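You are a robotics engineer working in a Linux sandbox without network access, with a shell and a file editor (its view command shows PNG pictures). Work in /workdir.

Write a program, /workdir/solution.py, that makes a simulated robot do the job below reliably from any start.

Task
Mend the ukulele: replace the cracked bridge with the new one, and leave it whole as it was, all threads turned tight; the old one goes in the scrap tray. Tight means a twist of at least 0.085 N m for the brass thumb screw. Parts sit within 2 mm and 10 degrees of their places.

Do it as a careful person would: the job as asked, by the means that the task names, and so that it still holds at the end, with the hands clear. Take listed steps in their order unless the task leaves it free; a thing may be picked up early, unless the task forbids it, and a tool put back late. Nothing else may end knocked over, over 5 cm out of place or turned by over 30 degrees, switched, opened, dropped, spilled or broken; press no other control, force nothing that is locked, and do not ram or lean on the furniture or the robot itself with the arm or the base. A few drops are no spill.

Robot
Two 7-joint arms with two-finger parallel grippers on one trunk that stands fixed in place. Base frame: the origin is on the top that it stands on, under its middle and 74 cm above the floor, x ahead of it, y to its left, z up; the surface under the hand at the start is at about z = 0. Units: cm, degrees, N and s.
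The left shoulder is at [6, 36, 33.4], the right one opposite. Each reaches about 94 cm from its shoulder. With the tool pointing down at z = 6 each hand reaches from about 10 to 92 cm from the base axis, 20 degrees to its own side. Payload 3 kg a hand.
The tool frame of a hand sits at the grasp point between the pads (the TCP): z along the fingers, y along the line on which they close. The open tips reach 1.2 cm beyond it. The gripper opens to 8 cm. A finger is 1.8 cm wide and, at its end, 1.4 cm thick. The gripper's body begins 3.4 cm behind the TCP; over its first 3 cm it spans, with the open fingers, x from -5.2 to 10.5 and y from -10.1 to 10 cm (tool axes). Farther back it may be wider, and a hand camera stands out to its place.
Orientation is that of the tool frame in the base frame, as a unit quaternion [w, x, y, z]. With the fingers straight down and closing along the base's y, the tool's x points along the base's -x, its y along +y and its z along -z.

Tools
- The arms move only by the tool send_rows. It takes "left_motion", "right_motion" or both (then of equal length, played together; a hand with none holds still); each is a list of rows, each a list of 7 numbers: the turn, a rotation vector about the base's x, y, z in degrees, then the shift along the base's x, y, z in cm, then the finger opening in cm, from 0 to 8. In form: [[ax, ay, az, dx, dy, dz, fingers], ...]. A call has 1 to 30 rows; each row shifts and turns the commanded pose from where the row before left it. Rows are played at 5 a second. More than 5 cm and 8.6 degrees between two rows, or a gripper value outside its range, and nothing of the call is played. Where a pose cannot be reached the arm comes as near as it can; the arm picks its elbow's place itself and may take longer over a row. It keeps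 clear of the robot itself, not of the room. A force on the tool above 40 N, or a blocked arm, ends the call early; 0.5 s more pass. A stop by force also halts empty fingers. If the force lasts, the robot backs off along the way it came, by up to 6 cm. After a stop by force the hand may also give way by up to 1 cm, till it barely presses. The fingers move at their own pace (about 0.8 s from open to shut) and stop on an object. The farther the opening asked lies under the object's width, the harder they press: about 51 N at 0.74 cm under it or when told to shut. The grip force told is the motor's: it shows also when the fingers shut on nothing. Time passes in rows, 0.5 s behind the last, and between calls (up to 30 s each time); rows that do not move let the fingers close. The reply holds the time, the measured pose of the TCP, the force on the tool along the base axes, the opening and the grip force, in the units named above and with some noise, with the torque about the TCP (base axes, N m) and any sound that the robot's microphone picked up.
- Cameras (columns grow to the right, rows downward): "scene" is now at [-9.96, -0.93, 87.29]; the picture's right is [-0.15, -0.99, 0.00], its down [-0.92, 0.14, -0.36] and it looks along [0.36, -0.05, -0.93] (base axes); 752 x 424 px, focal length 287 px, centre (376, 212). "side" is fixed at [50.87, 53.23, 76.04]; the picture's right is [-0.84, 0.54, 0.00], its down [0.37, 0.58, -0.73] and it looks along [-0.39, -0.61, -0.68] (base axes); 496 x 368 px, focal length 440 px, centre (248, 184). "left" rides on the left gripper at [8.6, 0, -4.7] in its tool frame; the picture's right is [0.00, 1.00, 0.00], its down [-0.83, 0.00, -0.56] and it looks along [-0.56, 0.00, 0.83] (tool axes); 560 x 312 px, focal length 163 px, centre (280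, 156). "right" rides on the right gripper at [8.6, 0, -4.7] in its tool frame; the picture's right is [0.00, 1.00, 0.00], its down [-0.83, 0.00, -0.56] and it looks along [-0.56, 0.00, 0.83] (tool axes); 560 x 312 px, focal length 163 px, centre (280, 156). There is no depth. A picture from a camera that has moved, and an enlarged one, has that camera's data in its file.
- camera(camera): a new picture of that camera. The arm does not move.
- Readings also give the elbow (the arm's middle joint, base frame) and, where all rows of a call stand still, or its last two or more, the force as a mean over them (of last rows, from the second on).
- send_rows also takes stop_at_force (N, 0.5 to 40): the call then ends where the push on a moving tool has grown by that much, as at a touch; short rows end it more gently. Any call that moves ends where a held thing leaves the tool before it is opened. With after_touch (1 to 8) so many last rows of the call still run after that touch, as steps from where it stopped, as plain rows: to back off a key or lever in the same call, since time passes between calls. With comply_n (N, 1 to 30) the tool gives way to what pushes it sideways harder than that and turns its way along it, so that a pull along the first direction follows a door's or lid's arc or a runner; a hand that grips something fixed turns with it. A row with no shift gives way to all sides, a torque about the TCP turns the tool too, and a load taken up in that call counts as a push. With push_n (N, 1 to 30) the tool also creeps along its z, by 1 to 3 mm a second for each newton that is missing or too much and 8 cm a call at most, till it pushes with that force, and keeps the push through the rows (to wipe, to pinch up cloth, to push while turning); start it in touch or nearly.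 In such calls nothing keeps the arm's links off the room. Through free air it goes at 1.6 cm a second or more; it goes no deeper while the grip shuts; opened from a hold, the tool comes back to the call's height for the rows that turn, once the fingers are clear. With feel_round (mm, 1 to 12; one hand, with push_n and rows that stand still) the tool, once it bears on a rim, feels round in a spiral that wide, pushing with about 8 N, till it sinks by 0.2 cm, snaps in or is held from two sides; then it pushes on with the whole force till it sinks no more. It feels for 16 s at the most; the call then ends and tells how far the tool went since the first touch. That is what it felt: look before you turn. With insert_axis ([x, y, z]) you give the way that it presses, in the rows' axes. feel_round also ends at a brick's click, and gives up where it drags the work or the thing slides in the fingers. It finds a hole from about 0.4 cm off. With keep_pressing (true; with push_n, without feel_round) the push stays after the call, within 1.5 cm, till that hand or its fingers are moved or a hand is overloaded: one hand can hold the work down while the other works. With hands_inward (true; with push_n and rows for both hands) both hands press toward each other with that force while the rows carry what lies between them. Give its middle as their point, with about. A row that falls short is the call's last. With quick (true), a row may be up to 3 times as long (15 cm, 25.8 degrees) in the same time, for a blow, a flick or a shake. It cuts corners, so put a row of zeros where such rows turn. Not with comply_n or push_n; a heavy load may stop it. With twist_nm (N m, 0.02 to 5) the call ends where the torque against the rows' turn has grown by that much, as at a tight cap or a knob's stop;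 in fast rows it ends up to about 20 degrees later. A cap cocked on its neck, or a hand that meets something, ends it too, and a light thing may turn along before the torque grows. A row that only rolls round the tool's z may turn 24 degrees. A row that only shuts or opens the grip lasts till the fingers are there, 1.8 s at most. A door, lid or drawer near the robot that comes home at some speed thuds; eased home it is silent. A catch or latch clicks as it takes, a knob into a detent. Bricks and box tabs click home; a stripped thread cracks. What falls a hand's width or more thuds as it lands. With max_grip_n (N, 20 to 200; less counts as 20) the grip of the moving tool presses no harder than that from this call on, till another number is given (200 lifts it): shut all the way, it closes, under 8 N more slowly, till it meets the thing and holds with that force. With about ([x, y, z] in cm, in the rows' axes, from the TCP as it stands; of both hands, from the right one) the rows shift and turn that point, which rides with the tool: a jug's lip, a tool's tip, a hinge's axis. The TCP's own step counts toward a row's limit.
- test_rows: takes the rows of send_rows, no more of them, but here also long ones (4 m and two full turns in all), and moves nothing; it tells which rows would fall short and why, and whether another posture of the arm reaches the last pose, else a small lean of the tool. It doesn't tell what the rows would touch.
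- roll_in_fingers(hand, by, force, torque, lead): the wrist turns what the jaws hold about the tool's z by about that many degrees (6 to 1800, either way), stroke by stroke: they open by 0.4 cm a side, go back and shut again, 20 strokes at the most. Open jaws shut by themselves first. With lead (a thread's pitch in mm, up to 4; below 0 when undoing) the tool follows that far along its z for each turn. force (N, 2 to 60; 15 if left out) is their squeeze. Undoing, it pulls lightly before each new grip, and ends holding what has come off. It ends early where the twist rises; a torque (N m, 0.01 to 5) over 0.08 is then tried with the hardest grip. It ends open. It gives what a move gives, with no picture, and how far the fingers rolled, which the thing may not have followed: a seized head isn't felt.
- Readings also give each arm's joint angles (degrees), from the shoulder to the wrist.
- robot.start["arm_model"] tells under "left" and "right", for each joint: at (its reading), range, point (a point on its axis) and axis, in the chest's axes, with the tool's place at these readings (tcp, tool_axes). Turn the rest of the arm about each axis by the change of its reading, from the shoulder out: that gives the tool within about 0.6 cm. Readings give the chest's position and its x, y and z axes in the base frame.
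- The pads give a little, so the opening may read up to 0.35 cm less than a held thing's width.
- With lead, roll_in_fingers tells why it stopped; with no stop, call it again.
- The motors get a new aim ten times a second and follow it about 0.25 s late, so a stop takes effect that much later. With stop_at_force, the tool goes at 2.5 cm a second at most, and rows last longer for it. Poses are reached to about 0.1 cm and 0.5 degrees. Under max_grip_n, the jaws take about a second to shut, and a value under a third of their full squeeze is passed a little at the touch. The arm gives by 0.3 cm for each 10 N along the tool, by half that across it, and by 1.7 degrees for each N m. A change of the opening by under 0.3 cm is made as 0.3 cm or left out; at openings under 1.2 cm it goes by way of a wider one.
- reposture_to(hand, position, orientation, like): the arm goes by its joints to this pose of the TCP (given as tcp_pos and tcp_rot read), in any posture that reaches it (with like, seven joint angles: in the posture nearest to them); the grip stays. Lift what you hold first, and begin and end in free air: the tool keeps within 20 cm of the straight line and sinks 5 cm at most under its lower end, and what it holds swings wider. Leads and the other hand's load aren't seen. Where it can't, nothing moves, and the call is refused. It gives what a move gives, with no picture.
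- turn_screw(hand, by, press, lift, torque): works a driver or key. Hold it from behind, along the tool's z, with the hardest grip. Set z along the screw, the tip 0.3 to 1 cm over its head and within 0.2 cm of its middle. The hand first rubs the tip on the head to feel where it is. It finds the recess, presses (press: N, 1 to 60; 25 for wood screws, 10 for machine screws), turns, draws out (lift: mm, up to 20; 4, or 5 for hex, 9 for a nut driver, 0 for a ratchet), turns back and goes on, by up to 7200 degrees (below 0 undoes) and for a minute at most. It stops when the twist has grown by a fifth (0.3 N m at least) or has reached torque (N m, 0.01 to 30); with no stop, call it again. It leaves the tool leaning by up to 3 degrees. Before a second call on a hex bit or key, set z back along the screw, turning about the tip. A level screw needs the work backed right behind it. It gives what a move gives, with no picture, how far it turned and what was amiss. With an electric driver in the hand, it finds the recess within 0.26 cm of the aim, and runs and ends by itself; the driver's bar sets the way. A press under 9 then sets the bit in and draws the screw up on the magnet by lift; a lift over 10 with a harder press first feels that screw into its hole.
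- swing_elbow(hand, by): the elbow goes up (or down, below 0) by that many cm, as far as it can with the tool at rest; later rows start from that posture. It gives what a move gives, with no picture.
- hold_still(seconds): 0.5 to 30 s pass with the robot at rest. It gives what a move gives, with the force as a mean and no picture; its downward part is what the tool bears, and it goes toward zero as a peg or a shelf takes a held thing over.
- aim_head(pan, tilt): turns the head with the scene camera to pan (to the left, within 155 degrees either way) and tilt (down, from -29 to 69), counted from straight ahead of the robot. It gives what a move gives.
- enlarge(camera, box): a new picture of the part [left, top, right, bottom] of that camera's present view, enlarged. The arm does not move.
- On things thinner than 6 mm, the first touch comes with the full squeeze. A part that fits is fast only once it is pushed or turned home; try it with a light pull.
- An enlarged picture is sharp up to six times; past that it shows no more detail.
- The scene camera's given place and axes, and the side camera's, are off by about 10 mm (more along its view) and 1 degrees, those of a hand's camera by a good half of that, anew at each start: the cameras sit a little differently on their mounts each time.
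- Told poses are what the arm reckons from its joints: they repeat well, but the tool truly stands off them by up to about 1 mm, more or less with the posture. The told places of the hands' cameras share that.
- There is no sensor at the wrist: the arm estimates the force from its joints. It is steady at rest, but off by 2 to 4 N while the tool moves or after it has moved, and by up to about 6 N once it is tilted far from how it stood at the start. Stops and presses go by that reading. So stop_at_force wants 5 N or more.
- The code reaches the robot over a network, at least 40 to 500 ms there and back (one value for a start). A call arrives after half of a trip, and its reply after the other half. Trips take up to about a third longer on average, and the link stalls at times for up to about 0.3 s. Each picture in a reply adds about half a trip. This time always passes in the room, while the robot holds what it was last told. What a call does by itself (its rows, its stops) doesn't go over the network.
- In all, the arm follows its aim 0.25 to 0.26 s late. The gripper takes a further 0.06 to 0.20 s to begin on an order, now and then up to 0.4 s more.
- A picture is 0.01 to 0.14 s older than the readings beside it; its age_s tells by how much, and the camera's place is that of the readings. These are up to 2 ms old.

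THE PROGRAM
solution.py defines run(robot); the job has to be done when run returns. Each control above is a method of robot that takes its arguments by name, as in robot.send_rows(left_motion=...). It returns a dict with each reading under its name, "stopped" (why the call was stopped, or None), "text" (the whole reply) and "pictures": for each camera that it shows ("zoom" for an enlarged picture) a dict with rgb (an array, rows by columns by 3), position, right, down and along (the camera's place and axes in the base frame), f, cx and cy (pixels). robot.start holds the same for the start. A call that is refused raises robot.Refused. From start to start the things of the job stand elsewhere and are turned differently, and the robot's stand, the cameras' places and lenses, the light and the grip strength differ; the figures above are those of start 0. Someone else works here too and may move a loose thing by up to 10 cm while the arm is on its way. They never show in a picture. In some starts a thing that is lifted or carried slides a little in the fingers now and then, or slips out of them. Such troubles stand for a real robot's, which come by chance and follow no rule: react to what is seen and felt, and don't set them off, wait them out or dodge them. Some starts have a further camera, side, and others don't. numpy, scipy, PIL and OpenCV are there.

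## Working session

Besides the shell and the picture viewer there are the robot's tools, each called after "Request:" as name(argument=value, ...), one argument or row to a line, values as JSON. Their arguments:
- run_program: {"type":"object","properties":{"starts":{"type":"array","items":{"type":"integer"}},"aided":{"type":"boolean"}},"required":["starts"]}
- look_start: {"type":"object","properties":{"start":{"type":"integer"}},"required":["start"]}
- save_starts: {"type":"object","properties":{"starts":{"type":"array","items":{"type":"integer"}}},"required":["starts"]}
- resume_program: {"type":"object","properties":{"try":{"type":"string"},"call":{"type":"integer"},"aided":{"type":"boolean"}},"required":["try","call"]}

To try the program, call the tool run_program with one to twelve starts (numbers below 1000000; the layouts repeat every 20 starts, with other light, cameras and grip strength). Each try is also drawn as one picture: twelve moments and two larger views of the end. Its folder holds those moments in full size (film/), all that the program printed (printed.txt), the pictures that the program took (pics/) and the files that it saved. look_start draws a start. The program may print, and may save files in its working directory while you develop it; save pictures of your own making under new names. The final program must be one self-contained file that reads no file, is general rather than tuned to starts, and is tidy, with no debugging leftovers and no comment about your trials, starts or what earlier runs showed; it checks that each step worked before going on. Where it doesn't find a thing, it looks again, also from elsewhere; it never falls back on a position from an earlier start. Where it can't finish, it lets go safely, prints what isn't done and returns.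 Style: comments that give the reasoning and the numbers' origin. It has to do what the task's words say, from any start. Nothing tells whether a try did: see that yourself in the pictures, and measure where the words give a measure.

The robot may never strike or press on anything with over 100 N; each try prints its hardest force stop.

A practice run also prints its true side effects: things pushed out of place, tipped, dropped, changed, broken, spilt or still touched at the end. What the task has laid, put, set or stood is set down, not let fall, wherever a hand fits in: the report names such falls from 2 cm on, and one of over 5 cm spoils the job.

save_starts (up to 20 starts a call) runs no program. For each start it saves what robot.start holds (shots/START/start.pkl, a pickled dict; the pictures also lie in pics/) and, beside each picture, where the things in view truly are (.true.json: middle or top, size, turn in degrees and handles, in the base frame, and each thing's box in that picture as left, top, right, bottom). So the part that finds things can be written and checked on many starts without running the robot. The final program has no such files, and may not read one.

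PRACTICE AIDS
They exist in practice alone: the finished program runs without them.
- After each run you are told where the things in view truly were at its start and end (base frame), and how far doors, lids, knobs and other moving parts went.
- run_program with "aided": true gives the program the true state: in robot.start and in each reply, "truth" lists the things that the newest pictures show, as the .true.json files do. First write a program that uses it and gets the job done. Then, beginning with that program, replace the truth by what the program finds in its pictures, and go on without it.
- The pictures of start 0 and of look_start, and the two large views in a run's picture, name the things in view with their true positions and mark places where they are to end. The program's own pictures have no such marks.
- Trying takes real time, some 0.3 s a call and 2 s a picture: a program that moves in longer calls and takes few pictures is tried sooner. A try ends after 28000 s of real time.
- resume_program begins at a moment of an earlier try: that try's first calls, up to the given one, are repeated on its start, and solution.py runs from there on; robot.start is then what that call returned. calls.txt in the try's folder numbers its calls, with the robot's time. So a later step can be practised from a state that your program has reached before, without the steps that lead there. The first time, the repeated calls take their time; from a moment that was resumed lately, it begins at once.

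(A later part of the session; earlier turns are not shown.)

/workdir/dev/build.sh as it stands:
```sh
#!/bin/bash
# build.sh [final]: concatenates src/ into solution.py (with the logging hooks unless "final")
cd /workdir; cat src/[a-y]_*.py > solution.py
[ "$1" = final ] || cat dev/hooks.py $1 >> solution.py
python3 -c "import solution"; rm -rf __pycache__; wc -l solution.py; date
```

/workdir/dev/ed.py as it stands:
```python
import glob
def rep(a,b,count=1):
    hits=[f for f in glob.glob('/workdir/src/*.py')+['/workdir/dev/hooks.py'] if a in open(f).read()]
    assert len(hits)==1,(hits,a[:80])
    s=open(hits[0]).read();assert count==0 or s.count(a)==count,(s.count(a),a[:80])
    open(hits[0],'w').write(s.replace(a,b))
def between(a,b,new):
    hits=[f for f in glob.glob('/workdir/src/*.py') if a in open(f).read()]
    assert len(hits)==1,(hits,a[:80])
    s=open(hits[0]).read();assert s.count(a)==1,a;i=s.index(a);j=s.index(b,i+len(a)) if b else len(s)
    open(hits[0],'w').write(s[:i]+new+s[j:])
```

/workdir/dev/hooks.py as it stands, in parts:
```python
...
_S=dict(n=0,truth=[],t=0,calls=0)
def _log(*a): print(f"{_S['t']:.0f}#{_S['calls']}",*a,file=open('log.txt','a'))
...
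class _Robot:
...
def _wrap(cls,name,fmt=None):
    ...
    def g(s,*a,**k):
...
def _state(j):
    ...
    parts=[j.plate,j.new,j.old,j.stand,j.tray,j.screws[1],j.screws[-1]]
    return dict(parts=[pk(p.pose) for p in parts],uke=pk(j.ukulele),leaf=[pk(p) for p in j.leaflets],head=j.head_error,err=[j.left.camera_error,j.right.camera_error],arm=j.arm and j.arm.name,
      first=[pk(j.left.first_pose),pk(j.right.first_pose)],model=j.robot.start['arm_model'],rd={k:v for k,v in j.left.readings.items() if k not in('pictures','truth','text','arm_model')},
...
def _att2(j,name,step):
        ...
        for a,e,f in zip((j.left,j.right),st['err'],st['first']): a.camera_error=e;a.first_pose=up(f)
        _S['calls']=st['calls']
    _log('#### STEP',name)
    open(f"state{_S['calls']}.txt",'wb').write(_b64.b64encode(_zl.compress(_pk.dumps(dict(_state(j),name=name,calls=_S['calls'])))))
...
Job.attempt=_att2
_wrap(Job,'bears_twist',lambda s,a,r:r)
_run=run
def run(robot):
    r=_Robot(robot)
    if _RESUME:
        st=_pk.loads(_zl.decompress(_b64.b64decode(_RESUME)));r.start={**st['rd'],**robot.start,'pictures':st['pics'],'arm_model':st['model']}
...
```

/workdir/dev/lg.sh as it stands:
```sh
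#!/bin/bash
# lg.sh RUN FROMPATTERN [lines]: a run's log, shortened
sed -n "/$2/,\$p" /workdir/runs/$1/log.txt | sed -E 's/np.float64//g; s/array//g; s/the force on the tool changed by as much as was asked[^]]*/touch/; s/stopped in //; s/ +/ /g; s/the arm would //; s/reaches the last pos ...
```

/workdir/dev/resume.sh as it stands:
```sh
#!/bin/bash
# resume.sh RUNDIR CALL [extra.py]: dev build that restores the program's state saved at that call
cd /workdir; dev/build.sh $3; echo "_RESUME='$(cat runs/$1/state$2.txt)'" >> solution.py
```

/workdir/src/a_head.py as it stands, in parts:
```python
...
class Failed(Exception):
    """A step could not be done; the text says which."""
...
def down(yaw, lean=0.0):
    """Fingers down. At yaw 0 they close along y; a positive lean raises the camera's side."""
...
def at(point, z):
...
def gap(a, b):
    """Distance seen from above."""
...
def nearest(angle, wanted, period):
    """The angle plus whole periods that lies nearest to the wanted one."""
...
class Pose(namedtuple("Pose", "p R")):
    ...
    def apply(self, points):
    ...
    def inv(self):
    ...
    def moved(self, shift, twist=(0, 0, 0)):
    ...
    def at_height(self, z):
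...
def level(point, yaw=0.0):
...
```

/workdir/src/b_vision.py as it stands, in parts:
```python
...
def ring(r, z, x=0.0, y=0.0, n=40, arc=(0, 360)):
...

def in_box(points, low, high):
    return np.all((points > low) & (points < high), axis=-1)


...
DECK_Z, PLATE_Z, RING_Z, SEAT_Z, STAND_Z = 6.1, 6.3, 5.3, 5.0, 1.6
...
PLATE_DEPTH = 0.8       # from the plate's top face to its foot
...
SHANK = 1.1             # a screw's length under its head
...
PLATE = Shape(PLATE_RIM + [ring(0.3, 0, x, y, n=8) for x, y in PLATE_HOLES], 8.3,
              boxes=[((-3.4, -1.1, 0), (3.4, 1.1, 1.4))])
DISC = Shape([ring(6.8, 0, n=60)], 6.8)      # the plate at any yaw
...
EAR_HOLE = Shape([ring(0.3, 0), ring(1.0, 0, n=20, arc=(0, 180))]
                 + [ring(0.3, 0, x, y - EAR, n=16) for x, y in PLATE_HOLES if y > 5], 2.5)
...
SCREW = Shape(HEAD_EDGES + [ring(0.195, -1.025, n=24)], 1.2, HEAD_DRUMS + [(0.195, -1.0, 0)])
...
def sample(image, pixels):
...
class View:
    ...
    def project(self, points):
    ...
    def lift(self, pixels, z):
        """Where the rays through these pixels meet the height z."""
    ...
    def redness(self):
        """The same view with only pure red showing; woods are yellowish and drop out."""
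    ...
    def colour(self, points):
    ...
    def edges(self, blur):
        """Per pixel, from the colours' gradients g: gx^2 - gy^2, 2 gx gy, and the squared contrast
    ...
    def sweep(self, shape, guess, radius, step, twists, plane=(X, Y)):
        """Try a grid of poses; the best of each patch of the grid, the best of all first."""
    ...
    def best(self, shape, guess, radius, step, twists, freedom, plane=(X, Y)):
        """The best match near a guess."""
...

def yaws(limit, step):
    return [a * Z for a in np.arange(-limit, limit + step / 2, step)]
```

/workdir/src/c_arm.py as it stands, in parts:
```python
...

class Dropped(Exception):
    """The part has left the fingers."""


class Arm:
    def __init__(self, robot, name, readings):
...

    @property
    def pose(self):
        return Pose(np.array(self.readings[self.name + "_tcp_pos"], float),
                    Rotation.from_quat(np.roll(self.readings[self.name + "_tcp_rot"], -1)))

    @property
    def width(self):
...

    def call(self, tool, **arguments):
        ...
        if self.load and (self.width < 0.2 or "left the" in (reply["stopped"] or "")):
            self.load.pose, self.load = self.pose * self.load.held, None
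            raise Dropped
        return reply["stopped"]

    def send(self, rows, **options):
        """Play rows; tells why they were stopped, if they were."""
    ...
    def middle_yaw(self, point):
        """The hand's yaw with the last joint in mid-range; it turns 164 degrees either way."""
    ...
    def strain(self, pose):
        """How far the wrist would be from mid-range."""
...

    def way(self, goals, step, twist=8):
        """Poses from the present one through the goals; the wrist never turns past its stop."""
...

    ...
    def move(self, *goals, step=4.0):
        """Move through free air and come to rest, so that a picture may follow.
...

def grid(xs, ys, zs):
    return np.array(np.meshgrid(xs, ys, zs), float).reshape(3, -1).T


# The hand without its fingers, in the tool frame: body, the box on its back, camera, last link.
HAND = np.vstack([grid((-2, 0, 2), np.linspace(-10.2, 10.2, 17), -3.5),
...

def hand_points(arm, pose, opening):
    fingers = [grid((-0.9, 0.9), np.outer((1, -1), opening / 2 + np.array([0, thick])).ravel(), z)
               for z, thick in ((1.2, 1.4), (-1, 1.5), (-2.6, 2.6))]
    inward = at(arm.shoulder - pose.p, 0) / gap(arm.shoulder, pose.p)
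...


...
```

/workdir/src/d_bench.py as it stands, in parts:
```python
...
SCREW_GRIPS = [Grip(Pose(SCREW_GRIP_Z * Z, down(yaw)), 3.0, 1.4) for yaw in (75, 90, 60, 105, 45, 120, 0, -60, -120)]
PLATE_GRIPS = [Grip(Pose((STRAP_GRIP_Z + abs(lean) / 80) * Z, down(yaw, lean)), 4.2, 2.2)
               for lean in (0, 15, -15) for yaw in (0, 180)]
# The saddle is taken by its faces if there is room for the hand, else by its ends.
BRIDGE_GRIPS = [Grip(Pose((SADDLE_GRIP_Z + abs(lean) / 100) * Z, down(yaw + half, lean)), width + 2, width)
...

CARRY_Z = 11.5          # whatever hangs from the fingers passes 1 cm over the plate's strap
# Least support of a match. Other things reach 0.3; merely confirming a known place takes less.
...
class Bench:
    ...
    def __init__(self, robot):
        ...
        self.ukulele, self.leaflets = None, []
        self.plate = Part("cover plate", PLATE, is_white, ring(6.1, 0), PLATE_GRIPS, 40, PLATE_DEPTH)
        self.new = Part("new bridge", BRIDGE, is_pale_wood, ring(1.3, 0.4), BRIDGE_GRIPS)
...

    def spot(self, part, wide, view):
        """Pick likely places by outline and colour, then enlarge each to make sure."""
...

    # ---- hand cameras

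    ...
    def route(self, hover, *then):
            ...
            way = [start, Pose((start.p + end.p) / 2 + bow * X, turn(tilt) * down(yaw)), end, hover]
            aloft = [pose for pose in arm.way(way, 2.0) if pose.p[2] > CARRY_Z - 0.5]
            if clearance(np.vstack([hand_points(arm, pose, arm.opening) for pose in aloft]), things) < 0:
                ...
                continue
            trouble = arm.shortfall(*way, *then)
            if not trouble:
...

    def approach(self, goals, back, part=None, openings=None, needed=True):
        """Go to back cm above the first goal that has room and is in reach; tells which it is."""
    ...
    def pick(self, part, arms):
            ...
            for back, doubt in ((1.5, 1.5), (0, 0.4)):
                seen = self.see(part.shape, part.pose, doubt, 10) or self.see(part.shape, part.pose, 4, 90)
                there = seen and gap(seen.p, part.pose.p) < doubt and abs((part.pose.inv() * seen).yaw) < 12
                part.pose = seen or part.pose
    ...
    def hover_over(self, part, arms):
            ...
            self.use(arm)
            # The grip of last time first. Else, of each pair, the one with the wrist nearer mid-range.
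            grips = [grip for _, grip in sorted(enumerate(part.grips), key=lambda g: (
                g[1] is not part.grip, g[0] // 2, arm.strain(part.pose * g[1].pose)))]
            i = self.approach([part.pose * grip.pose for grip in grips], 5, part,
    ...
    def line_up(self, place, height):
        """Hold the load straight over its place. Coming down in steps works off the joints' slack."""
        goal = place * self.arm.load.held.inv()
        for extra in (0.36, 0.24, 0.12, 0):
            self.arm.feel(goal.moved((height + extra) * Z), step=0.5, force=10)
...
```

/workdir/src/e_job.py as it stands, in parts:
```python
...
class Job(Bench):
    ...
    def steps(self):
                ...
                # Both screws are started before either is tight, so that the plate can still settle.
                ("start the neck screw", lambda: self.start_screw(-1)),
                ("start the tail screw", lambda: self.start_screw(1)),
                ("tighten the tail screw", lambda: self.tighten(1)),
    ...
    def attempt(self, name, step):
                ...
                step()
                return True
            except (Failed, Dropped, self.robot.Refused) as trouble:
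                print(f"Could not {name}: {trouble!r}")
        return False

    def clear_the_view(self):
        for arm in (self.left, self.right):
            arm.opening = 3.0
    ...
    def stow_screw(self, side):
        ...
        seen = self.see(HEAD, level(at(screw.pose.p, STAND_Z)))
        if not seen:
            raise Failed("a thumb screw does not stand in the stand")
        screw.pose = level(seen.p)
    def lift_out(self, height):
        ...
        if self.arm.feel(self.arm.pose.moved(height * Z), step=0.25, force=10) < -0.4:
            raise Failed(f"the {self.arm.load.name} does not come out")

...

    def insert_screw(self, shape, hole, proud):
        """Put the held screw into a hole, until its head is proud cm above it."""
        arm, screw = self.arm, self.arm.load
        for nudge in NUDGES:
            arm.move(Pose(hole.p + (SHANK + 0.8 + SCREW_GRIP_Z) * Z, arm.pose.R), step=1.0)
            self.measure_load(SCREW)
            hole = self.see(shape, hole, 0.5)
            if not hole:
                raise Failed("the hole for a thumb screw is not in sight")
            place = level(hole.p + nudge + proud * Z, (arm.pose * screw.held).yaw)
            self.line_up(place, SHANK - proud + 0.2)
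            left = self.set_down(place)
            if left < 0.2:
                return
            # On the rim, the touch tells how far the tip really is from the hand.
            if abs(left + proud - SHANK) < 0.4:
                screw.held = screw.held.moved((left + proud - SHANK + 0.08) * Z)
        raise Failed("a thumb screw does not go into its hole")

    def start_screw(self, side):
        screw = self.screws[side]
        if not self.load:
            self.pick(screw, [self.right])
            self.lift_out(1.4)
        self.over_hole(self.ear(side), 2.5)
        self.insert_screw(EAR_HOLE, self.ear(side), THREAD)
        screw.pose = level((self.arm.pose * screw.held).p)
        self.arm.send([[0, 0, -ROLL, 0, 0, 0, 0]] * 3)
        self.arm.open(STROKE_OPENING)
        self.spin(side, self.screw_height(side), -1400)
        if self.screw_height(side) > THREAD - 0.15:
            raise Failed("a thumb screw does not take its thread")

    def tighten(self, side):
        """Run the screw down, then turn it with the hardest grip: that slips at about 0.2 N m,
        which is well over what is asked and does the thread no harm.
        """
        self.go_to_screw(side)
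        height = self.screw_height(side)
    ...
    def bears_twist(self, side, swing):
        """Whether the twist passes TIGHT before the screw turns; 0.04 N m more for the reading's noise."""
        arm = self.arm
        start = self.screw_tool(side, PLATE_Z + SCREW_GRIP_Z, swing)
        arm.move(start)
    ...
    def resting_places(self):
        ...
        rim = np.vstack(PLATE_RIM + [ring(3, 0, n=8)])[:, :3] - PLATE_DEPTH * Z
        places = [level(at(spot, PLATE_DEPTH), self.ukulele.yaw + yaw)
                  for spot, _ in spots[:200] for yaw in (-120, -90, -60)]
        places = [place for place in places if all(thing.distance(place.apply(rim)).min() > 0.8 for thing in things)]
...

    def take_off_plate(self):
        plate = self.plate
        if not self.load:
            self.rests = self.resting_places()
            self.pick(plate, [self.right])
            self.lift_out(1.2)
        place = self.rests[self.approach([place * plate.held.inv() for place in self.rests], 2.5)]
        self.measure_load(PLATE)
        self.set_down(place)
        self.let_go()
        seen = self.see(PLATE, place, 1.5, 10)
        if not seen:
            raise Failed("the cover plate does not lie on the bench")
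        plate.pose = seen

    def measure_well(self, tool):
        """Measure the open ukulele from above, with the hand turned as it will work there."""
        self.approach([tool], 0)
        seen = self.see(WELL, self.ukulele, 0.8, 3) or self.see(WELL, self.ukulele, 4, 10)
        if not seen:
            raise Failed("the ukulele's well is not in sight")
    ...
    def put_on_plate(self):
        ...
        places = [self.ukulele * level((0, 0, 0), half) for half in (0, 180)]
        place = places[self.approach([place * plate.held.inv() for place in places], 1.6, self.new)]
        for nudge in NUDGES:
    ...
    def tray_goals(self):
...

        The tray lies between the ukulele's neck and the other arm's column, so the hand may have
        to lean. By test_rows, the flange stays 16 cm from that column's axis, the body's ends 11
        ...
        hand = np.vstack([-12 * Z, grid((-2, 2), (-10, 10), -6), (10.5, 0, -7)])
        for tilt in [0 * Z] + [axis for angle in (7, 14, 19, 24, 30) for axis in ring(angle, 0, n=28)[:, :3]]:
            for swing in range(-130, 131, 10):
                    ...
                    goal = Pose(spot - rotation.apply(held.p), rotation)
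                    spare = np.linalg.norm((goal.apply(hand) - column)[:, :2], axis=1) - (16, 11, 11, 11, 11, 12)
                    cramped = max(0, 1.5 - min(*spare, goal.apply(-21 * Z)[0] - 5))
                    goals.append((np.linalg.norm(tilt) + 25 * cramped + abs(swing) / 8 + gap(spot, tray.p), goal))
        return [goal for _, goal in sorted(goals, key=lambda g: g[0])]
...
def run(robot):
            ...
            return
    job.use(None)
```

```bash
cd /workdir/dev; cat > e1.py <<'E'
from ed import *
rep('''    def way(self, goals, step, twist=8):''','''    def leeway(self, pose):
        """How far the hand would be from coming too near the robot itself.

        By test_rows, flange and wrist keep 16 cm from the other arm's column, the ends of the
        hand's body 11 and the camera 12; from the slim mast they keep 7 cm less. The wrist also
        stays ahead of the mast, which the forearm has to pass.
        """
        points = pose.apply(HAND_CORNERS)[:, :2]
        column, mast = (np.linalg.norm(points - (x, y), axis=1) for x, y in ((6, -36 * self.side), (0, 0)))
        return min(*np.minimum(column, mast + 7) - (16, 16, 11, 11, 11, 11, 12), points[0, 0] - abs(points[0, 1]) / 4)

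    def way(self, goals, step, twist=8):''')
rep('''

def hand_points(arm, pose, opening):''','''HAND_CORNERS = np.vstack([-21 * Z, -12 * Z, grid((-2, 2), (-10, 10), -6), (10.5, 0, -7)])


def hand_points(arm, pose, opening):''')
between('''        The tray lies between the ukulele's neck''','''        for tilt in [0 * Z]''','''        The tray lies between the ukulele's neck and the other arm's column, so the hand may have to lean.
        """
        arm, held, tray = self.arm, self.old.held, self.tray.pose
        middle, goals = arm.middle_yaw(tray.p), []
''')
between('''                    spare = np.linalg.norm((goal.apply(hand)''','''                    goals.append(''','''                    cramped = max(0, 1.5 - arm.leeway(goal))
''')
between('''PLATE_GRIPS = [''','''# The saddle is taken''','''# The strap is taken in its middle; in a cramped place, the hand leans and takes it nearer an end.
PLATE_GRIPS = [Grip(Pose(np.array([x, 0, STRAP_GRIP_Z + min(abs(lean), 45 - lean) / 80]), down(yaw, lean)), 4.2, 2.2)
               for x in (0, 2.2, -2.2) for lean in (0, 15, -15, 30, 45) for yaw in (0, 180)]
''')
rep('''            # The grip of last time first. Else, of each pair, the one with the wrist nearer mid-range.
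            grips = [grip for _, grip in sorted(enumerate(part.grips), key=lambda g: (
                g[1] is not part.grip, g[0] // 2, arm.strain(part.pose * g[1].pose)))]''',
'''            # Cramped grips come last. Of each pair, the one with the wrist nearer mid-range comes first.
            grips = [grip for _, grip in sorted(enumerate(part.grips), key=lambda g: (
                -min(1.5, arm.leeway(part.pose * g[1].pose)), g[0] // 2, arm.strain(part.pose * g[1].pose)))]''')
rep("for yaw in (-120, -90, -60)]","for yaw in (-65, -90, -115)]")
rep('''        places = [level(at(spot, PLATE_DEPTH), self.ukulele.yaw + yaw)
                  for spot, _ in spots[:200] for yaw in (-65, -90, -115)]''','''        # A hand can lean only along the strap, so that had best point at the gap before the mast.
        places = [level(at(spot, PLATE_DEPTH), yaw) for yaw in (-65, -90, -115) for spot, _ in spots[:200]]''')
# searching
between('''    def spot(self, part, wide, view):''','''    # ---- hand cameras''','''    def spot(self, part, view, zoom, radius, colour=None):
        """Pick likely places by outline and colour, then enlarge each to make sure."""
        tried = [other.pose.p for other in self.parts if other.pose and other.shape is part.shape and other is not part]
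        start = level(at((part.pose or self.ukulele).p, part.foot))
        rough, turns = (DISC, yaws(0, 1)) if part is self.plate else (part.shape, yaws(90, 36 / part.shape.radius))
        for guess in (view.redness() if part is self.tray else view).sweep(rough, start, radius, 0.3, turns)[:400]:
            if any(gap(guess.p, p) < 1.5 for p in tried) or colour and not colour(self.tint(view, guess.apply(part.patch))):
                continue
            seen = self.see(part.shape, guess, 1.0, 90, view=zoom(guess.p, part.shape.radius + 2))
            if seen:    # every part looks the same after half a turn
                part.pose = level(seen.p, nearest(seen.yaw, (part.pose or seen).yaw, 180))
                return True
            tried.append(guess.p)
            if len(tried) > 4:
                break
        return False

    def survey(self, *parts):
        """Find these parts and the leaflets with the head camera; gives its wide view."""
        for wide, middle in self.overviews():
            self.find_leaflets(wide)

            def zoom(point, radius):
                return self.head_view(zoom_box(wide, point, radius))

            parts = [part for part in parts if not (
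                self.spot(part, zoom(part.pose.p, 20), zoom, 14, part.colour) if part.pose
                else self.spot(part, middle, zoom, 40, part.colour))]
            if not parts:
                return wide
        raise Failed(f"the {parts[0].name} is not in sight")

    def find(self, part):
        """Look for a part that is not where it was: round about with the hand, then with the head."""
        arm = self.arm
        if not self.spot(part, arm.look(part.pose.p, part.shape.radius + 11), arm.look, 11):
            self.survey(part)

''')
rep('''    @property
    def load(self):''','''    @property
    def parts(self):
        return [self.plate, self.new, self.old, self.stand, self.tray, *self.screws.values()]

    @property
    def load(self):''')
rep('''Part("cover plate", PLATE, is_white, ring(6.1, 0),''','''Part("cover plate", PLATE, None, ring(6.1, 0),''')
rep('''                seen = self.see(part.shape, part.pose, doubt, 10) or self.see(part.shape, part.pose, 4, 90)
''','''                seen = self.see(part.shape, part.pose, doubt, 10)
''')
rep('''            if not seen:
                self.survey(part)''','''            if not seen:
                self.find(part)''')
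# screws
between('''    def insert_screw(self''','''    def tighten(self''','''    def insert_screw(self, shape, hole, proud):
        """Put the held screw into a hole, until its head is proud cm above it."""
        arm, screw = self.arm, self.arm.load
        for nudge in NUDGES:
            arm.move(Pose(hole.p + (SHANK + 0.8 + SCREW_GRIP_Z) * Z, arm.pose.R), step=1.0)
            self.measure_load(SCREW)
            view = arm.look(hole.p, shape.radius + 0.5)
            hole = self.see(shape, hole, 0.5, view=view)
            if not hole:
                raise Failed("the hole for a thumb screw is not in sight")
            offset = thread_offset(view, hole.p) if shape is EAR_HOLE else 0 * Z
            place = level(hole.p + offset + nudge + proud * Z, (arm.pose * screw.held).yaw)
            self.line_up(place.moved(-0.6 * offset), SHANK - proud + 0.2)
            left = self.set_down(place.moved(-0.6 * offset))
            if left > 0.2:      # the tip stands in the ear, on the wood: it draws the plate over the thread
                arm.feel((place * screw.held.inv()).at_height(arm.pose.p[2]), step=0.05, force=10)
                left = self.set_down(place)
            if left < 0.2:
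                return
        raise Failed("a thumb screw does not go into its hole")

    def fetch_screw(self, side):
        screw = self.screws[side]
        if not self.load:
            self.pick(screw, [self.right])
            self.lift_out(1.4)
        self.over_hole(self.ear(side), 2.5)
        self.insert_screw(EAR_HOLE, self.ear(side), THREAD)
        screw.pose = level((self.arm.pose * screw.held).p)
        self.arm.send([[0, 0, -ROLL, 0, 0, 0, 0]] * 3)
        self.arm.open(STROKE_OPENING)

    def start_screw(self, side):
        self.spin(side, self.screw_height(side), -1400)
        if self.screw_height(side) > THREAD - 0.15:
            raise Failed("a thumb screw does not take its thread")

''')
rep('''                ("start the neck screw", lambda: self.start_screw(-1)),
                ("start the tail screw", lambda: self.start_screw(1)),''','''                ("put the neck screw in", lambda: self.fetch_screw(-1)),
                ("start the neck screw", lambda: self.start_screw(-1)),
                ("put the tail screw in", lambda: self.fetch_screw(1)),
                ("start the tail screw", lambda: self.start_screw(1)),''')
rep('''def yaws(limit, step):''','''def thread_offset(view, ear):
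    """How far the thread lies off the middle of an ear's hole; the plate has 2 mm of play.

    Through the ear, the thread shows as a dark disc. This tries which disc explains the darkness best.
    """
    spots = grid(*[np.arange(-0.26, 0.27, 0.02)] * 2, 0)
    spots = spots[np.linalg.norm(spots, axis=1) < 0.26]
    pixels = view.project(ear + spots)
    darkness = -np.log(sample(view.rgb, pixels[None])[0].mean(axis=1) + 5)
    below, offsets = view.lift(pixels, DECK_Z) - at(ear, DECK_Z), 1.2 * spots
    inside = np.clip(np.minimum(0.25 - np.linalg.norm(below - offsets[:, None], axis=2),
                                0.3 - np.linalg.norm(below, axis=1)), -0.02, 0.02)
    inside -= inside.mean(axis=1, keepdims=True)
    return offsets[np.argmax(inside @ darkness / (np.linalg.norm(inside, axis=1) + 1e-6))]


def yaws(limit, step):''')
rep('''def grid(xs, ys, zs):
    return np.array(np.meshgrid(xs, ys, zs), float).reshape(3, -1).T


''','')
rep('''def in_box(points''','''def grid(xs, ys, zs):
    return np.array(np.meshgrid(xs, ys, zs), float).reshape(3, -1).T


def in_box(points''')
rep('''            raise Failed(f"the {self.arm.load.name} does not come out")''','''            name = self.load.name
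            self.let_go()
            raise Failed(f"the {name} does not come out")''')
# plate
between('''    def take_off_plate(self):''','''    def measure_well''','''    def take_off_plate(self):
        if not self.load:
            self.rests = self.resting_places()
            self.pick(self.plate, [self.right])
            self.lift_out(1.2)
        self.rest_plate()

    def rest_plate(self):
        plate = self.plate
        place = self.rests[self.approach([place * plate.held.inv() for place in self.rests], 3.5)]
        self.measure_load(PLATE)
        self.line_up(place, 1.0)
        self.set_down(place)
        self.let_go()
        seen = self.see(PLATE, place, 1.5, 10)
        if not seen:
            raise Failed("the cover plate does not lie on the bench")
        plate.pose = seen

''')
rep('''        arm = self.arm
        places = [self.ukulele * level((0, 0, 0), half) for half in (0, 180)]''','''            if not any(plate.grip is grip for grip in PLATE_GRIPS[:4]):     # too awkward a grip for the well
                self.rest_plate()
                self.pick(plate, [self.right, self.left])
        arm = self.arm
        places = [self.ukulele * level((0, 0, 0), half) for half in (0, 180)]''')
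rep("for place in places], 1.6, self.new)]","for place in places], 3.5, self.new)]")
rep('''        goal = place * self.arm.load.held.inv()
        for extra in''','''        held = self.load.held
        goal, now = place * held.inv(), self.arm.pose * held
        if now.tilt > 2:        # it has swung in the fingers: level it before it sinks
            self.arm.feel(place.at_height(now.p[2]) * held.inv(), step=0.5, force=10)
        for extra in''')
rep('''            try:
                step()
                return True
            except (Failed, Dropped, self.robot.Refused) as trouble:
                print(f"Could not {name}: {trouble!r}")
        return False
''','''            try:
                if self.arm and not self.load and self.arm.width < 1.6:     # still shut, maybe on a screw
                    self.arm.open(STROKE_OPENING)
                step()
                return True
            except (Failed, self.robot.Refused) as trouble:
                print(f"Could not {name}: {trouble}")
        return False

    def stand_back(self):
        """Put whatever is still held back where it was taken from, and park."""
        if self.load:
            place = self.load.pose
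            self.approach([place * self.load.held.inv()], 3.5)
            self.line_up(place, 1.4)
            self.set_down(place)
            self.let_go()
        self.use(None)
''')
rep('''            return
    job.use(None)''','''            break
    job.attempt("get the hands clear", job.stand_back)''')
rep('''class Dropped(Exception):
    """The part has left the fingers."""


''','')
rep('''            self.load.pose, self.load = self.pose * self.load.held, None
            raise Dropped''','''            part, self.load = self.load, None
            part.pose = self.pose * part.held
            raise Failed(f"the {part.name} has slipped out of the fingers")''')
rep("_wrap(Job,'bears_twist',lambda s,a,r:r)","""_wrap(Job,'bears_twist',lambda s,a,r:r)
_wrap(Job,'find')
_to=thread_offset
def thread_offset(*a):
    r=_to(*a);_log('   thread',r);return r""")
E
python3 e1.py; ./resume.sh 018_start47 220
```

```text
1397 solution.py
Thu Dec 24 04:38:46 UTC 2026
```

Request:
resume_program(
  try="018_start47",
  call=220,
  aided=true,
)

```text
start 47: the program ran to its end; ended at 564 s after 21 calls; force stops 0; side effects: rz cover is still touched; picture: runs/020_start47/film.png
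truly, at the start (base frame, cm): new bridge middle [31.2, 20.3, 0.8], turned 81.0 degrees; cover plate middle [22.0, -2.0, 6.6], turned -90.0 degrees; brass thumb screw middle [22.0, 5.3, 6.2], turned -90.0 degrees; brass thumb screw middle [22.0, -9.3, 6.2], turned -90.0 degrees; cracked bridge middle [22.0, -2.0, 5.8], turned -90.0 degrees; scrap tray top [14.0, -25.5, 0.4], turned 90.0 degrees; resonator leaflet middle [47.6, -11.0, 13.3], turned -79.0 degrees; pickup leaflet middle [52.9, 50.0, 13.3], turned -90.0 degrees; black screw coil middle [32.5, 39.0, 0.6], turned -90.0 degrees
truly, at the end (base frame, cm): new bridge middle [22.0, -2.1, 5.8], turned 91.0 degrees; cover plate middle [2.1, 21.2, 21.8], turned 150.0 degrees; brass thumb screw middle [16.0, 18.5, 1.6], turned 115.0 degrees; brass thumb screw middle [16.0, 14.6, 1.6], turned 102.0 degrees; cracked bridge middle [13.8, -23.5, 1.2], turned -10.0 degrees; scrap tray top [14.0, -25.5, 0.4], turned 90.0 degrees; resonator ukulele middle [22.1, -17.8, 3.9], turned -90.0 degrees; black screw coil middle [32.5, 39.0, 0.6], turned -90.0 degrees
Could not put the cover plate on: the right arm did not get through (out of reach)
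Could not put the cover plate on: the right arm did not get through (out of reach)
Could not put the cover plate on: the right arm did not get through (out of reach)
Not done: put the cover plate on; put the neck screw in; start the neck screw; put the tail screw in; start the tail screw; tighten the tail screw; tighten the neck screw
Could not get the hands clear: the right arm did not get through (out of reach)
Could not get the hands clear: the right arm did not get through (out of reach)
Could not get the hands clear: the right arm did not get through (out of reach)
```

```bash
cd /workdir; dev/lg.sh 020_start47 STEP 40; tail -22 runs/020_start47/calls.txt | tr '\n' ';'
```

```text
0#220 #### STEP put the cover plate on
538#221 == pick cover plate cpu1
543#223 approach (0, 'right', ([ 6.05, 16.44, 7.22]), ([59., 0., -0., 0.]), [81, 23, 8, 132, -8, 25, 36])
543#224 m001_PLATE r 1.5 ly [ 2.76 20.69 0.8 ] y-120.6 t0.0 s0.17
545#225 == find cover plate cpu2
545#227 m002_PLATE r 1.0 ly [ 2.6 22.05 0.8 ] y59.5 t0.0 s0.95 ([2.5, 22.0, 1.1], 150.0, 0)
545#228 short: short: row 3, 4, 5, 6, 7 (row 3: meet the other arm; short by 1.1 cm and 0.0 degrees; no clear posture reaches the
548#230 approach (1, 'right', ([ 1.48, 20.18, 7.33]), ([59., -0., -0., 0.]), [84, 28, 10, 124, -9, 30, 42])
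548#231 m003_PLATE r 1.5 ly [ 2.61 22.02 0.8 ] y-120.5 t0.0 s0.96 ([2.5, 22.0, 1.1], 150.0, 0)
552#233 m004_PLATE r 0.4 ly [ 2.61 22.02 0.8 ] y-120.5 t0.0 s0.90 ([2.5, 22.0, 1.1], 150.0, 0)
555#235 shut (([ 1.44, 20.08, 2.4 ]), 2.18, 39.4)
557#236 ! send_rows ['right hand out of reach, approached as far as the arm can: row 7 (row 7: meet the other arm; sho'] [1.46, 20.05, 24.73] [-1.4, 0.7, -1.2] 2.18
557#236 XXXX Failed('the right arm did not get through (out of reach)') ['put_on_plate', 'rest_plate', 'approach', 'withdraw', 'move']
559#237 ! send_rows ['right hand out of reach, approached as far as the arm can: row 1 (row 1: meet the other arm; sho'] [1.46, 20.06, 24.72] [-1.4, 0.7, -1.3] 2.18
559#237 XXXX Failed('the right arm did not get through (out of reach)') ['put_on_plate', 'approach', 'withdraw', 'move']
560#238 ! send_rows ['right hand out of reach, approached as far as the arm can: row 1 (row 1: meet the other arm; sho'] [1.46, 20.06, 24.72] [-1.4, 0.6, -1.3] 2.18
560#238 XXXX Failed('the right arm did not get through (out of reach)') ['put_on_plate', 'approach', 'withdraw', 'move']
560#238 #### STEP get the hands clear
561#239 ! send_rows ['right hand out of reach, approached as far as the arm can: row 1 (row 1: meet the other arm; sho'] [1.46, 20.06, 24.72] [-1.3, 0.7, -1.3] 2.18
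561#239 XXXX Failed('the right arm did not get through (out of reach)') ['stand_back', 'approach', 'withdraw', 'move']
562#240 ! send_rows ['right hand out of reach, approached as far as the arm can: row 1 (row 1: meet the other arm; sho'] [1.46, 20.06, 24.72] [-1.4, 0.7, -1.3] 2.18
562#240 XXXX Failed('the right arm did not get through (out of reach)') ['stand_back', 'approach', 'withdraw', 'move']
563#241 ! send_rows ['right hand out of reach, approached as far as the arm can: row 1 (row 1: meet the other arm; sho'] [1.46, 20.06, 24.72] [-1.3, 0.7, -1.3] 2.18
563#241 XXXX Failed('the right arm did not get through (out of reach)') ['stand_back', 'approach', 'withdraw', 'move']
220 536.9 s enlarge;221 538.1 s send_rows;222 538.2 s test_rows;223 543.1 s send_rows;224 543.2 s enlarge;225 544.9 s send_rows;226 545.1 s enlarge;227 545.3 s enlarge;228 546.2 s test_rows;229 546.3 s test_rows;230 548.2 s send_rows;231 548.3 s enlarge;232 551.5 s send_rows;233 551.6 s enlarge;234 553.5 s send_rows;235 555.1 s send_rows;236 557.4 s send_rows;237 558.8 s send_rows;238 560.1 s send_rows;239 561.2 s send_rows;240 562.3 s send_rows;241 563.4 s send_rows;
```

```bash
cd /workdir/dev; cat > e1.py <<'E'
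from ed import *
between('''            aloft = [pose for pose in arm.way''','''            trouble = arm.shortfall''','''            room = [self.room_aloft(pose, things) for pose in [start] + arm.way(way, 2.0) if pose.p[2] > CARRY_Z - 0.5]
            if min(room) < min(0, room[0] - 0.3):       # a way may lead out of a tight spot, but not into one
                continue
''')
rep('''    def approach(self, goals''','''    def room_aloft(self, pose, things):
        room = clearance(hand_points(self.arm, pose, self.arm.opening), things)
        if self.load:
            room = min(room, clearance((pose * self.load.held).apply(self.load.shape.edges[:, :3]), things + TRUNK))
        return room

    def approach(self, goals''')
E
python3 e1.py; ./resume.sh 018_start47 220
```

```text
1400 solution.py
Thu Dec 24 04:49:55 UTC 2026
```

Request:
resume_program(
  try="018_start47",
  call=220,
  aided=true,
)

```text
start 47: the program crashed; ended at 562 s after 18 calls; force stops 0; side effects: rz cover is still touched; picture: runs/021_start47/film.png
truly, at the start (base frame, cm): new bridge middle [31.2, 20.3, 0.8], turned 81.0 degrees; cover plate middle [22.0, -2.0, 6.6], turned -90.0 degrees; brass thumb screw middle [22.0, 5.3, 6.2], turned -90.0 degrees; brass thumb screw middle [22.0, -9.3, 6.2], turned -90.0 degrees; cracked bridge middle [22.0, -2.0, 5.8], turned -90.0 degrees; scrap tray top [14.0, -25.5, 0.4], turned 90.0 degrees; resonator leaflet middle [47.6, -11.0, 13.3], turned -79.0 degrees; pickup leaflet middle [52.9, 50.0, 13.3], turned -90.0 degrees; black screw coil middle [32.5, 39.0, 0.6], turned -90.0 degrees
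truly, at the end (base frame, cm): new bridge middle [22.0, -2.1, 5.8], turned 91.0 degrees; cover plate middle [32.9, -1.8, 41.4], turned 143.0 degrees; brass thumb screw middle [16.0, 18.5, 1.6], turned 115.0 degrees; brass thumb screw middle [16.0, 14.6, 1.6], turned 102.0 degrees; cracked bridge middle [13.8, -23.5, 1.2], turned -10.0 degrees; scrap tray top [14.0, -25.5, 0.4], turned 90.0 degrees; resonator leaflet middle [47.6, -11.0, 13.3], turned -79.0 degrees; resonator ukulele middle [22.1, -17.8, 3.9], turned -90.0 degrees
Traceback (most recent call last):
  File "solution.py", line 1400, in run
    _run(r)
    ~~~~^^^
  File "solution.py", line 1300, in run
    if not job.attempt(name, step):
           ~~~~~~~~~~~^^^^^^^^^^^^
  File "solution.py", line 1388, in _att2
    return _att(j,name,step2)
  File "solution.py", line 976, in attempt
    step()
    ~~~~^^
  File "solution.py", line 1384, in step2
    try: step()
         ~~~~^^
  File "solution.py", line 1207, in put_on_plate
    self.rest_plate()
    ~~~~~~~~~~~~~~~^^
  File "solution.py", line 1184, in rest_plate
    place = self.rests[self.approach([place * plate.held.inv() for place in self.rests], 3.5)]
                       ~~~~~~~~~~~~~^^^^^^^^^^^^^^^^^^^^^^^^^^^^^^^^^^^^^^^^^^^^^^^^^^^^^^^^^
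  File "solution.py", line 1343, in g
    r=f(s,*a,**k)
  File "solution.py", line 840, in approach
    raise Failed(f"the {arm.name} hand cannot get to {np.round(goals[0].p)}")
                                                               ~~~~~^^^
IndexError: list index out of range
```

```bash
cd /workdir; dev/lg.sh 021_start47 shut 70 | grep -v -E "line_up|touch|cpu"
```

```text
556#235 shut (([ 1.52, 20.14, 2.33]), 2.16, 39.7)
562#238 XXXX IndexError('list index out of range') ['put_on_plate', 'rest_plate', 'approach']
```

```bash
cd /workdir/dev; cat > e1.py <<'E'
from ed import *
between('''            if not any(plate.grip is grip''','''        for nudge in NUDGES:
            self.measure_load(PLATE)''','''        arm = self.arm
        places = [self.ukulele * level((0, 0, 0), half) for half in (0, 180)]
        i = self.approach([place * plate.held.inv() for place in places], 3.5, self.new, needed=False)
        if i is None:
            self.rest_plate()
            raise Failed("the cover plate needs another grip")
        place = places[i]
''')
rep("    return dict(parts=","    return dict(rests=[pk(p) for p in j.rests[:40]],parts=")
rep("        _S['calls']=st['calls']\n","        _S['calls']=st['calls'];j.rests=[up(x) for x in st.get('rests',[])] or [j.plate.pose]\n")
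E
python3 e1.py; ./resume.sh 018_start47 220
```

```text
1401 solution.py
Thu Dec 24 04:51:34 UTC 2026
```

Request:
resume_program(
  try="018_start47",
  call=220,
  aided=true,
)

```text
start 47: the program ran to its end; ended at 876 s after 141 calls; force stops 0; side effects: none; picture: runs/022_start47/film.png
truly, at the start (base frame, cm): new bridge middle [31.2, 20.3, 0.8], turned 81.0 degrees; cover plate middle [22.0, -2.0, 6.6], turned -90.0 degrees; brass thumb screw middle [22.0, 5.3, 6.2], turned -90.0 degrees; brass thumb screw middle [22.0, -9.3, 6.2], turned -90.0 degrees; cracked bridge middle [22.0, -2.0, 5.8], turned -90.0 degrees; scrap tray top [14.0, -25.5, 0.4], turned 90.0 degrees; resonator leaflet middle [47.6, -11.0, 13.3], turned -79.0 degrees; pickup leaflet middle [52.9, 50.0, 13.3], turned -90.0 degrees; black screw coil middle [32.5, 39.0, 0.6], turned -90.0 degrees
truly, at the end (base frame, cm): new bridge middle [22.0, -2.2, 5.8], turned 89.0 degrees; cover plate middle [22.0, -2.3, 6.6], turned -91.0 degrees; brass thumb screw middle [22.1, 5.1, 6.2], turned 56.0 degrees; brass thumb screw middle [21.9, -9.5, 6.2], turned 63.0 degrees; cracked bridge middle [13.8, -23.5, 1.2], turned -10.0 degrees; scrap tray top [14.0, -25.5, 0.4], turned 90.0 degrees
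```

```bash
cd /workdir; dev/lg.sh 022_start47 shut 70 | grep -v -E "line_up|touch|cpu"
```

```text
557#235 shut (([ 1.48, 20.09, 2.32]), 2.16, 38.7)
562#237 approach (0, 'right', ([24.2 , -1.98, 11.33]), ([180., -0., -0., 0.]), [28, 0, 34, 159, -1, 21, -117])
562#238 m005_PLATE r 1.0 free [22.53 -2. 8.69] y-0.2 t20.6 s0.78 ([22.4, -2.0, 9.0], -90.0, 21)
562#238 measure_load (([-1.68, 0. , 2.64]), ([-0.25, 20.39, 0.46]))
572#244 set_down ((-0.01), '[22.06 -2.06 6.29] y-0.2 t0.2')
575#247 m006_PLATE r 0.6 free [22.06 -2.05 6.3 ] y-0.2 t0.1 s0.98 ([22.1, -2.1, 6.6], -90.0, 0)
575#247 #### STEP put the neck screw in
579#249 approach (0, 'right', ([16. , 14.6, 8. ]), ([90., -0., 0., -0.]), [58, 22, 19, 133, -16, 26, 0])
579#250 m007_HEAD r 1.5 ly [16. 14.61 1.6 ] y-10.1 t0.0 s0.87 ([16.0, 14.6, 1.6], 102.0, 0)
582#252 m008_HEAD r 0.4 ly [16.01 14.6 1.6 ] y-4.3 t0.0 s0.87 ([16.0, 14.6, 1.6], 102.0, 0)
586#254 shut (([16.04, 14.63, 3.06]), 1.28, 30.0)
591#257 approach (0, 'right', ([22.05, -9.32, 10.19]), ([90., 0., 0., -0.]), [45, -7, 17, 172, 10, 15, -38])
592#259 m009_SCREW r 1.0 free [22.07 -9.35 8.19] y-0.0 t0.7 s0.88 ([22.0, -9.4, 8.2], 105.0, 1)
592#259 measure_load (([ 0.01, -0.04, 1.46]), ([-0.04, -0.11, 5.47]))
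592#260 m010_EAR_HOLE r 0.5 ly [22.13 -9.36 6.3 ] y-179.7 t0.0 s0.81
592#260 thread [-0.02 0.07 0. ]
600#265 set_down ((-0.06), '[22.07 -9.34 6.76] y-5.6 t0.1')
603#267 #### STEP start the neck screw
604#269 m011_HEAD r 0.8 lev [22.06 -9.38 6.79] y-0.0 t0.0 s0.85 ([22.0, -9.4, 6.7], 33.0, 0)
604#269 screw_height 0.49
657#280 m012_HEAD r 0.8 lev [22.02 -9.48 6.48] y-0.0 t0.0 s0.79 ([22.0, -9.4, 6.4], 61.0, 0)
657#280 screw_height 0.184
657#280 #### STEP put the tail screw in
661#282 approach (0, 'right', ([15.93, 18.58, 7.99]), ([90., 0., -0., 0.]), [40, 32, 38, 124, -36, 34, 14])
661#283 m013_HEAD r 1.5 ly [16.01 18.55 1.6 ] y10.0 t0.0 s0.88 ([16.0, 18.5, 1.6], 115.0, 0)
664#285 m014_HEAD r 0.4 ly [15.99 18.56 1.6 ] y19.9 t0.0 s0.80 ([16.0, 18.5, 1.6], 115.0, 0)
667#287 shut (([16.01, 18.56, 3.03]), 1.28, 28.8)
672#290 approach (0, 'right', ([22.05, 5.27, 10.22]), ([90., -0., -0., 0.]), [18, 14, 47, 147, -25, 25, -3])
673#292 m015_SCREW r 1.0 free [22.11 5.22 8.2 ] y0.8 t0.3 s0.89 ([22.1, 5.2, 8.1], 100.0, 0)
673#292 measure_load (([-0.07, -0.06, 1.43]), ([0.05, 0.1 , 4.28]))
673#293 m016_EAR_HOLE r 0.5 ly [22.11 5.16 6.3 ] y-0.6 t0.0 s0.92
673#293 thread [-0.1 0.05 0. ]
681#298 set_down ((-0.09), '[22.05 5.22 6.73] y-4.1 t0.2')
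683#300 #### STEP start the tail screw
685#302 m017_HEAD r 0.8 lev [22.03 5.14 6.8 ] y-0.0 t0.0 s0.89 ([22.0, 5.2, 6.7], 31.0, 0)
685#302 screw_height 0.504
737#313 m018_HEAD r 0.8 lev [22.03 5.12 6.5 ] y-0.0 t0.0 s0.89 ([22.0, 5.1, 6.4], 69.0, 0)
737#313 screw_height 0.201
737#313 #### STEP tighten the tail screw
740#315 approach (0, 'right', ([22.01, 5.11, 10.01]), ([20., -0., -0., -0.]), [35, 11, 31, 148, -16, 23, 60])
741#317 m019_HEAD r 0.8 lev [22.04 5.11 6.49] y-0.0 t0.0 s0.85 ([22.0, 5.1, 6.4], 69.0, 0)
741#317 screw_height 0.193
797#329 shut (([22.01, 5.19, 7.66]), 1.24, 50.4)
798#330 ! send_rows ['row 2 (right hand): the torque grew by the amount asked; the commanded pose is now the measured one'] [22.02, 5.15, 7.66] [-2.3, -2.8, 4.9] 1.24
800#331 bears_twist True
803#333 m020_HEAD r 0.8 lev [22.03 5.08 6.33] y-0.1 t0.0 s0.88 ([22.0, 5.1, 6.2], 57.0, 0)
803#333 screw_height 0.03
803#333 #### STEP tighten the neck screw
805#335 approach (0, 'right', ([22. , -9.42, 10.04]), ([20., -0., 0., 0.]), [32, -8, 31, 172, 15, 16, 29])
806#337 m021_HEAD r 0.8 lev [21.93 -9.53 6.47] y-0.0 t0.0 s0.82 ([21.9, -9.5, 6.4], 61.0, 0)
806#337 screw_height 0.174
858#349 shut (([21.91, -9.56, 7.74]), 1.24, 50.3)
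860#351 bears_twist False
862#353 shut (([21.9 , -9.53, 7.72]), 1.26, 50.3)
863#354 ! send_rows ['row 2 (right hand): the torque grew by the amount asked; the commanded pose is now the measured one'] [21.9, -9.52, 7.71] [-3.4, 0.0, 4.0] 1.26
864#355 bears_twist True
868#357 m022_HEAD r 0.8 lev [21.93 -9.55 6.31] y-0.0 t0.0 s0.82 ([21.9, -9.5, 6.2], 63.0, 0)
868#357 screw_height 0.008
868#357 #### STEP get the hands clear
```

```bash
cd /workdir/dev; cat > e1.py <<'E'
from ed import *
rep("CARRY_Z = 11.5          # whatever hangs from the fingers passes 1 cm over the plate's strap","CARRY_Z = 13            # even a plate that has swung by 25 degrees in the fingers passes over the ukulele")
E
python3 e1.py; ./build.sh
```

```text
1401 solution.py
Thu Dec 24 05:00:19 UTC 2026
```

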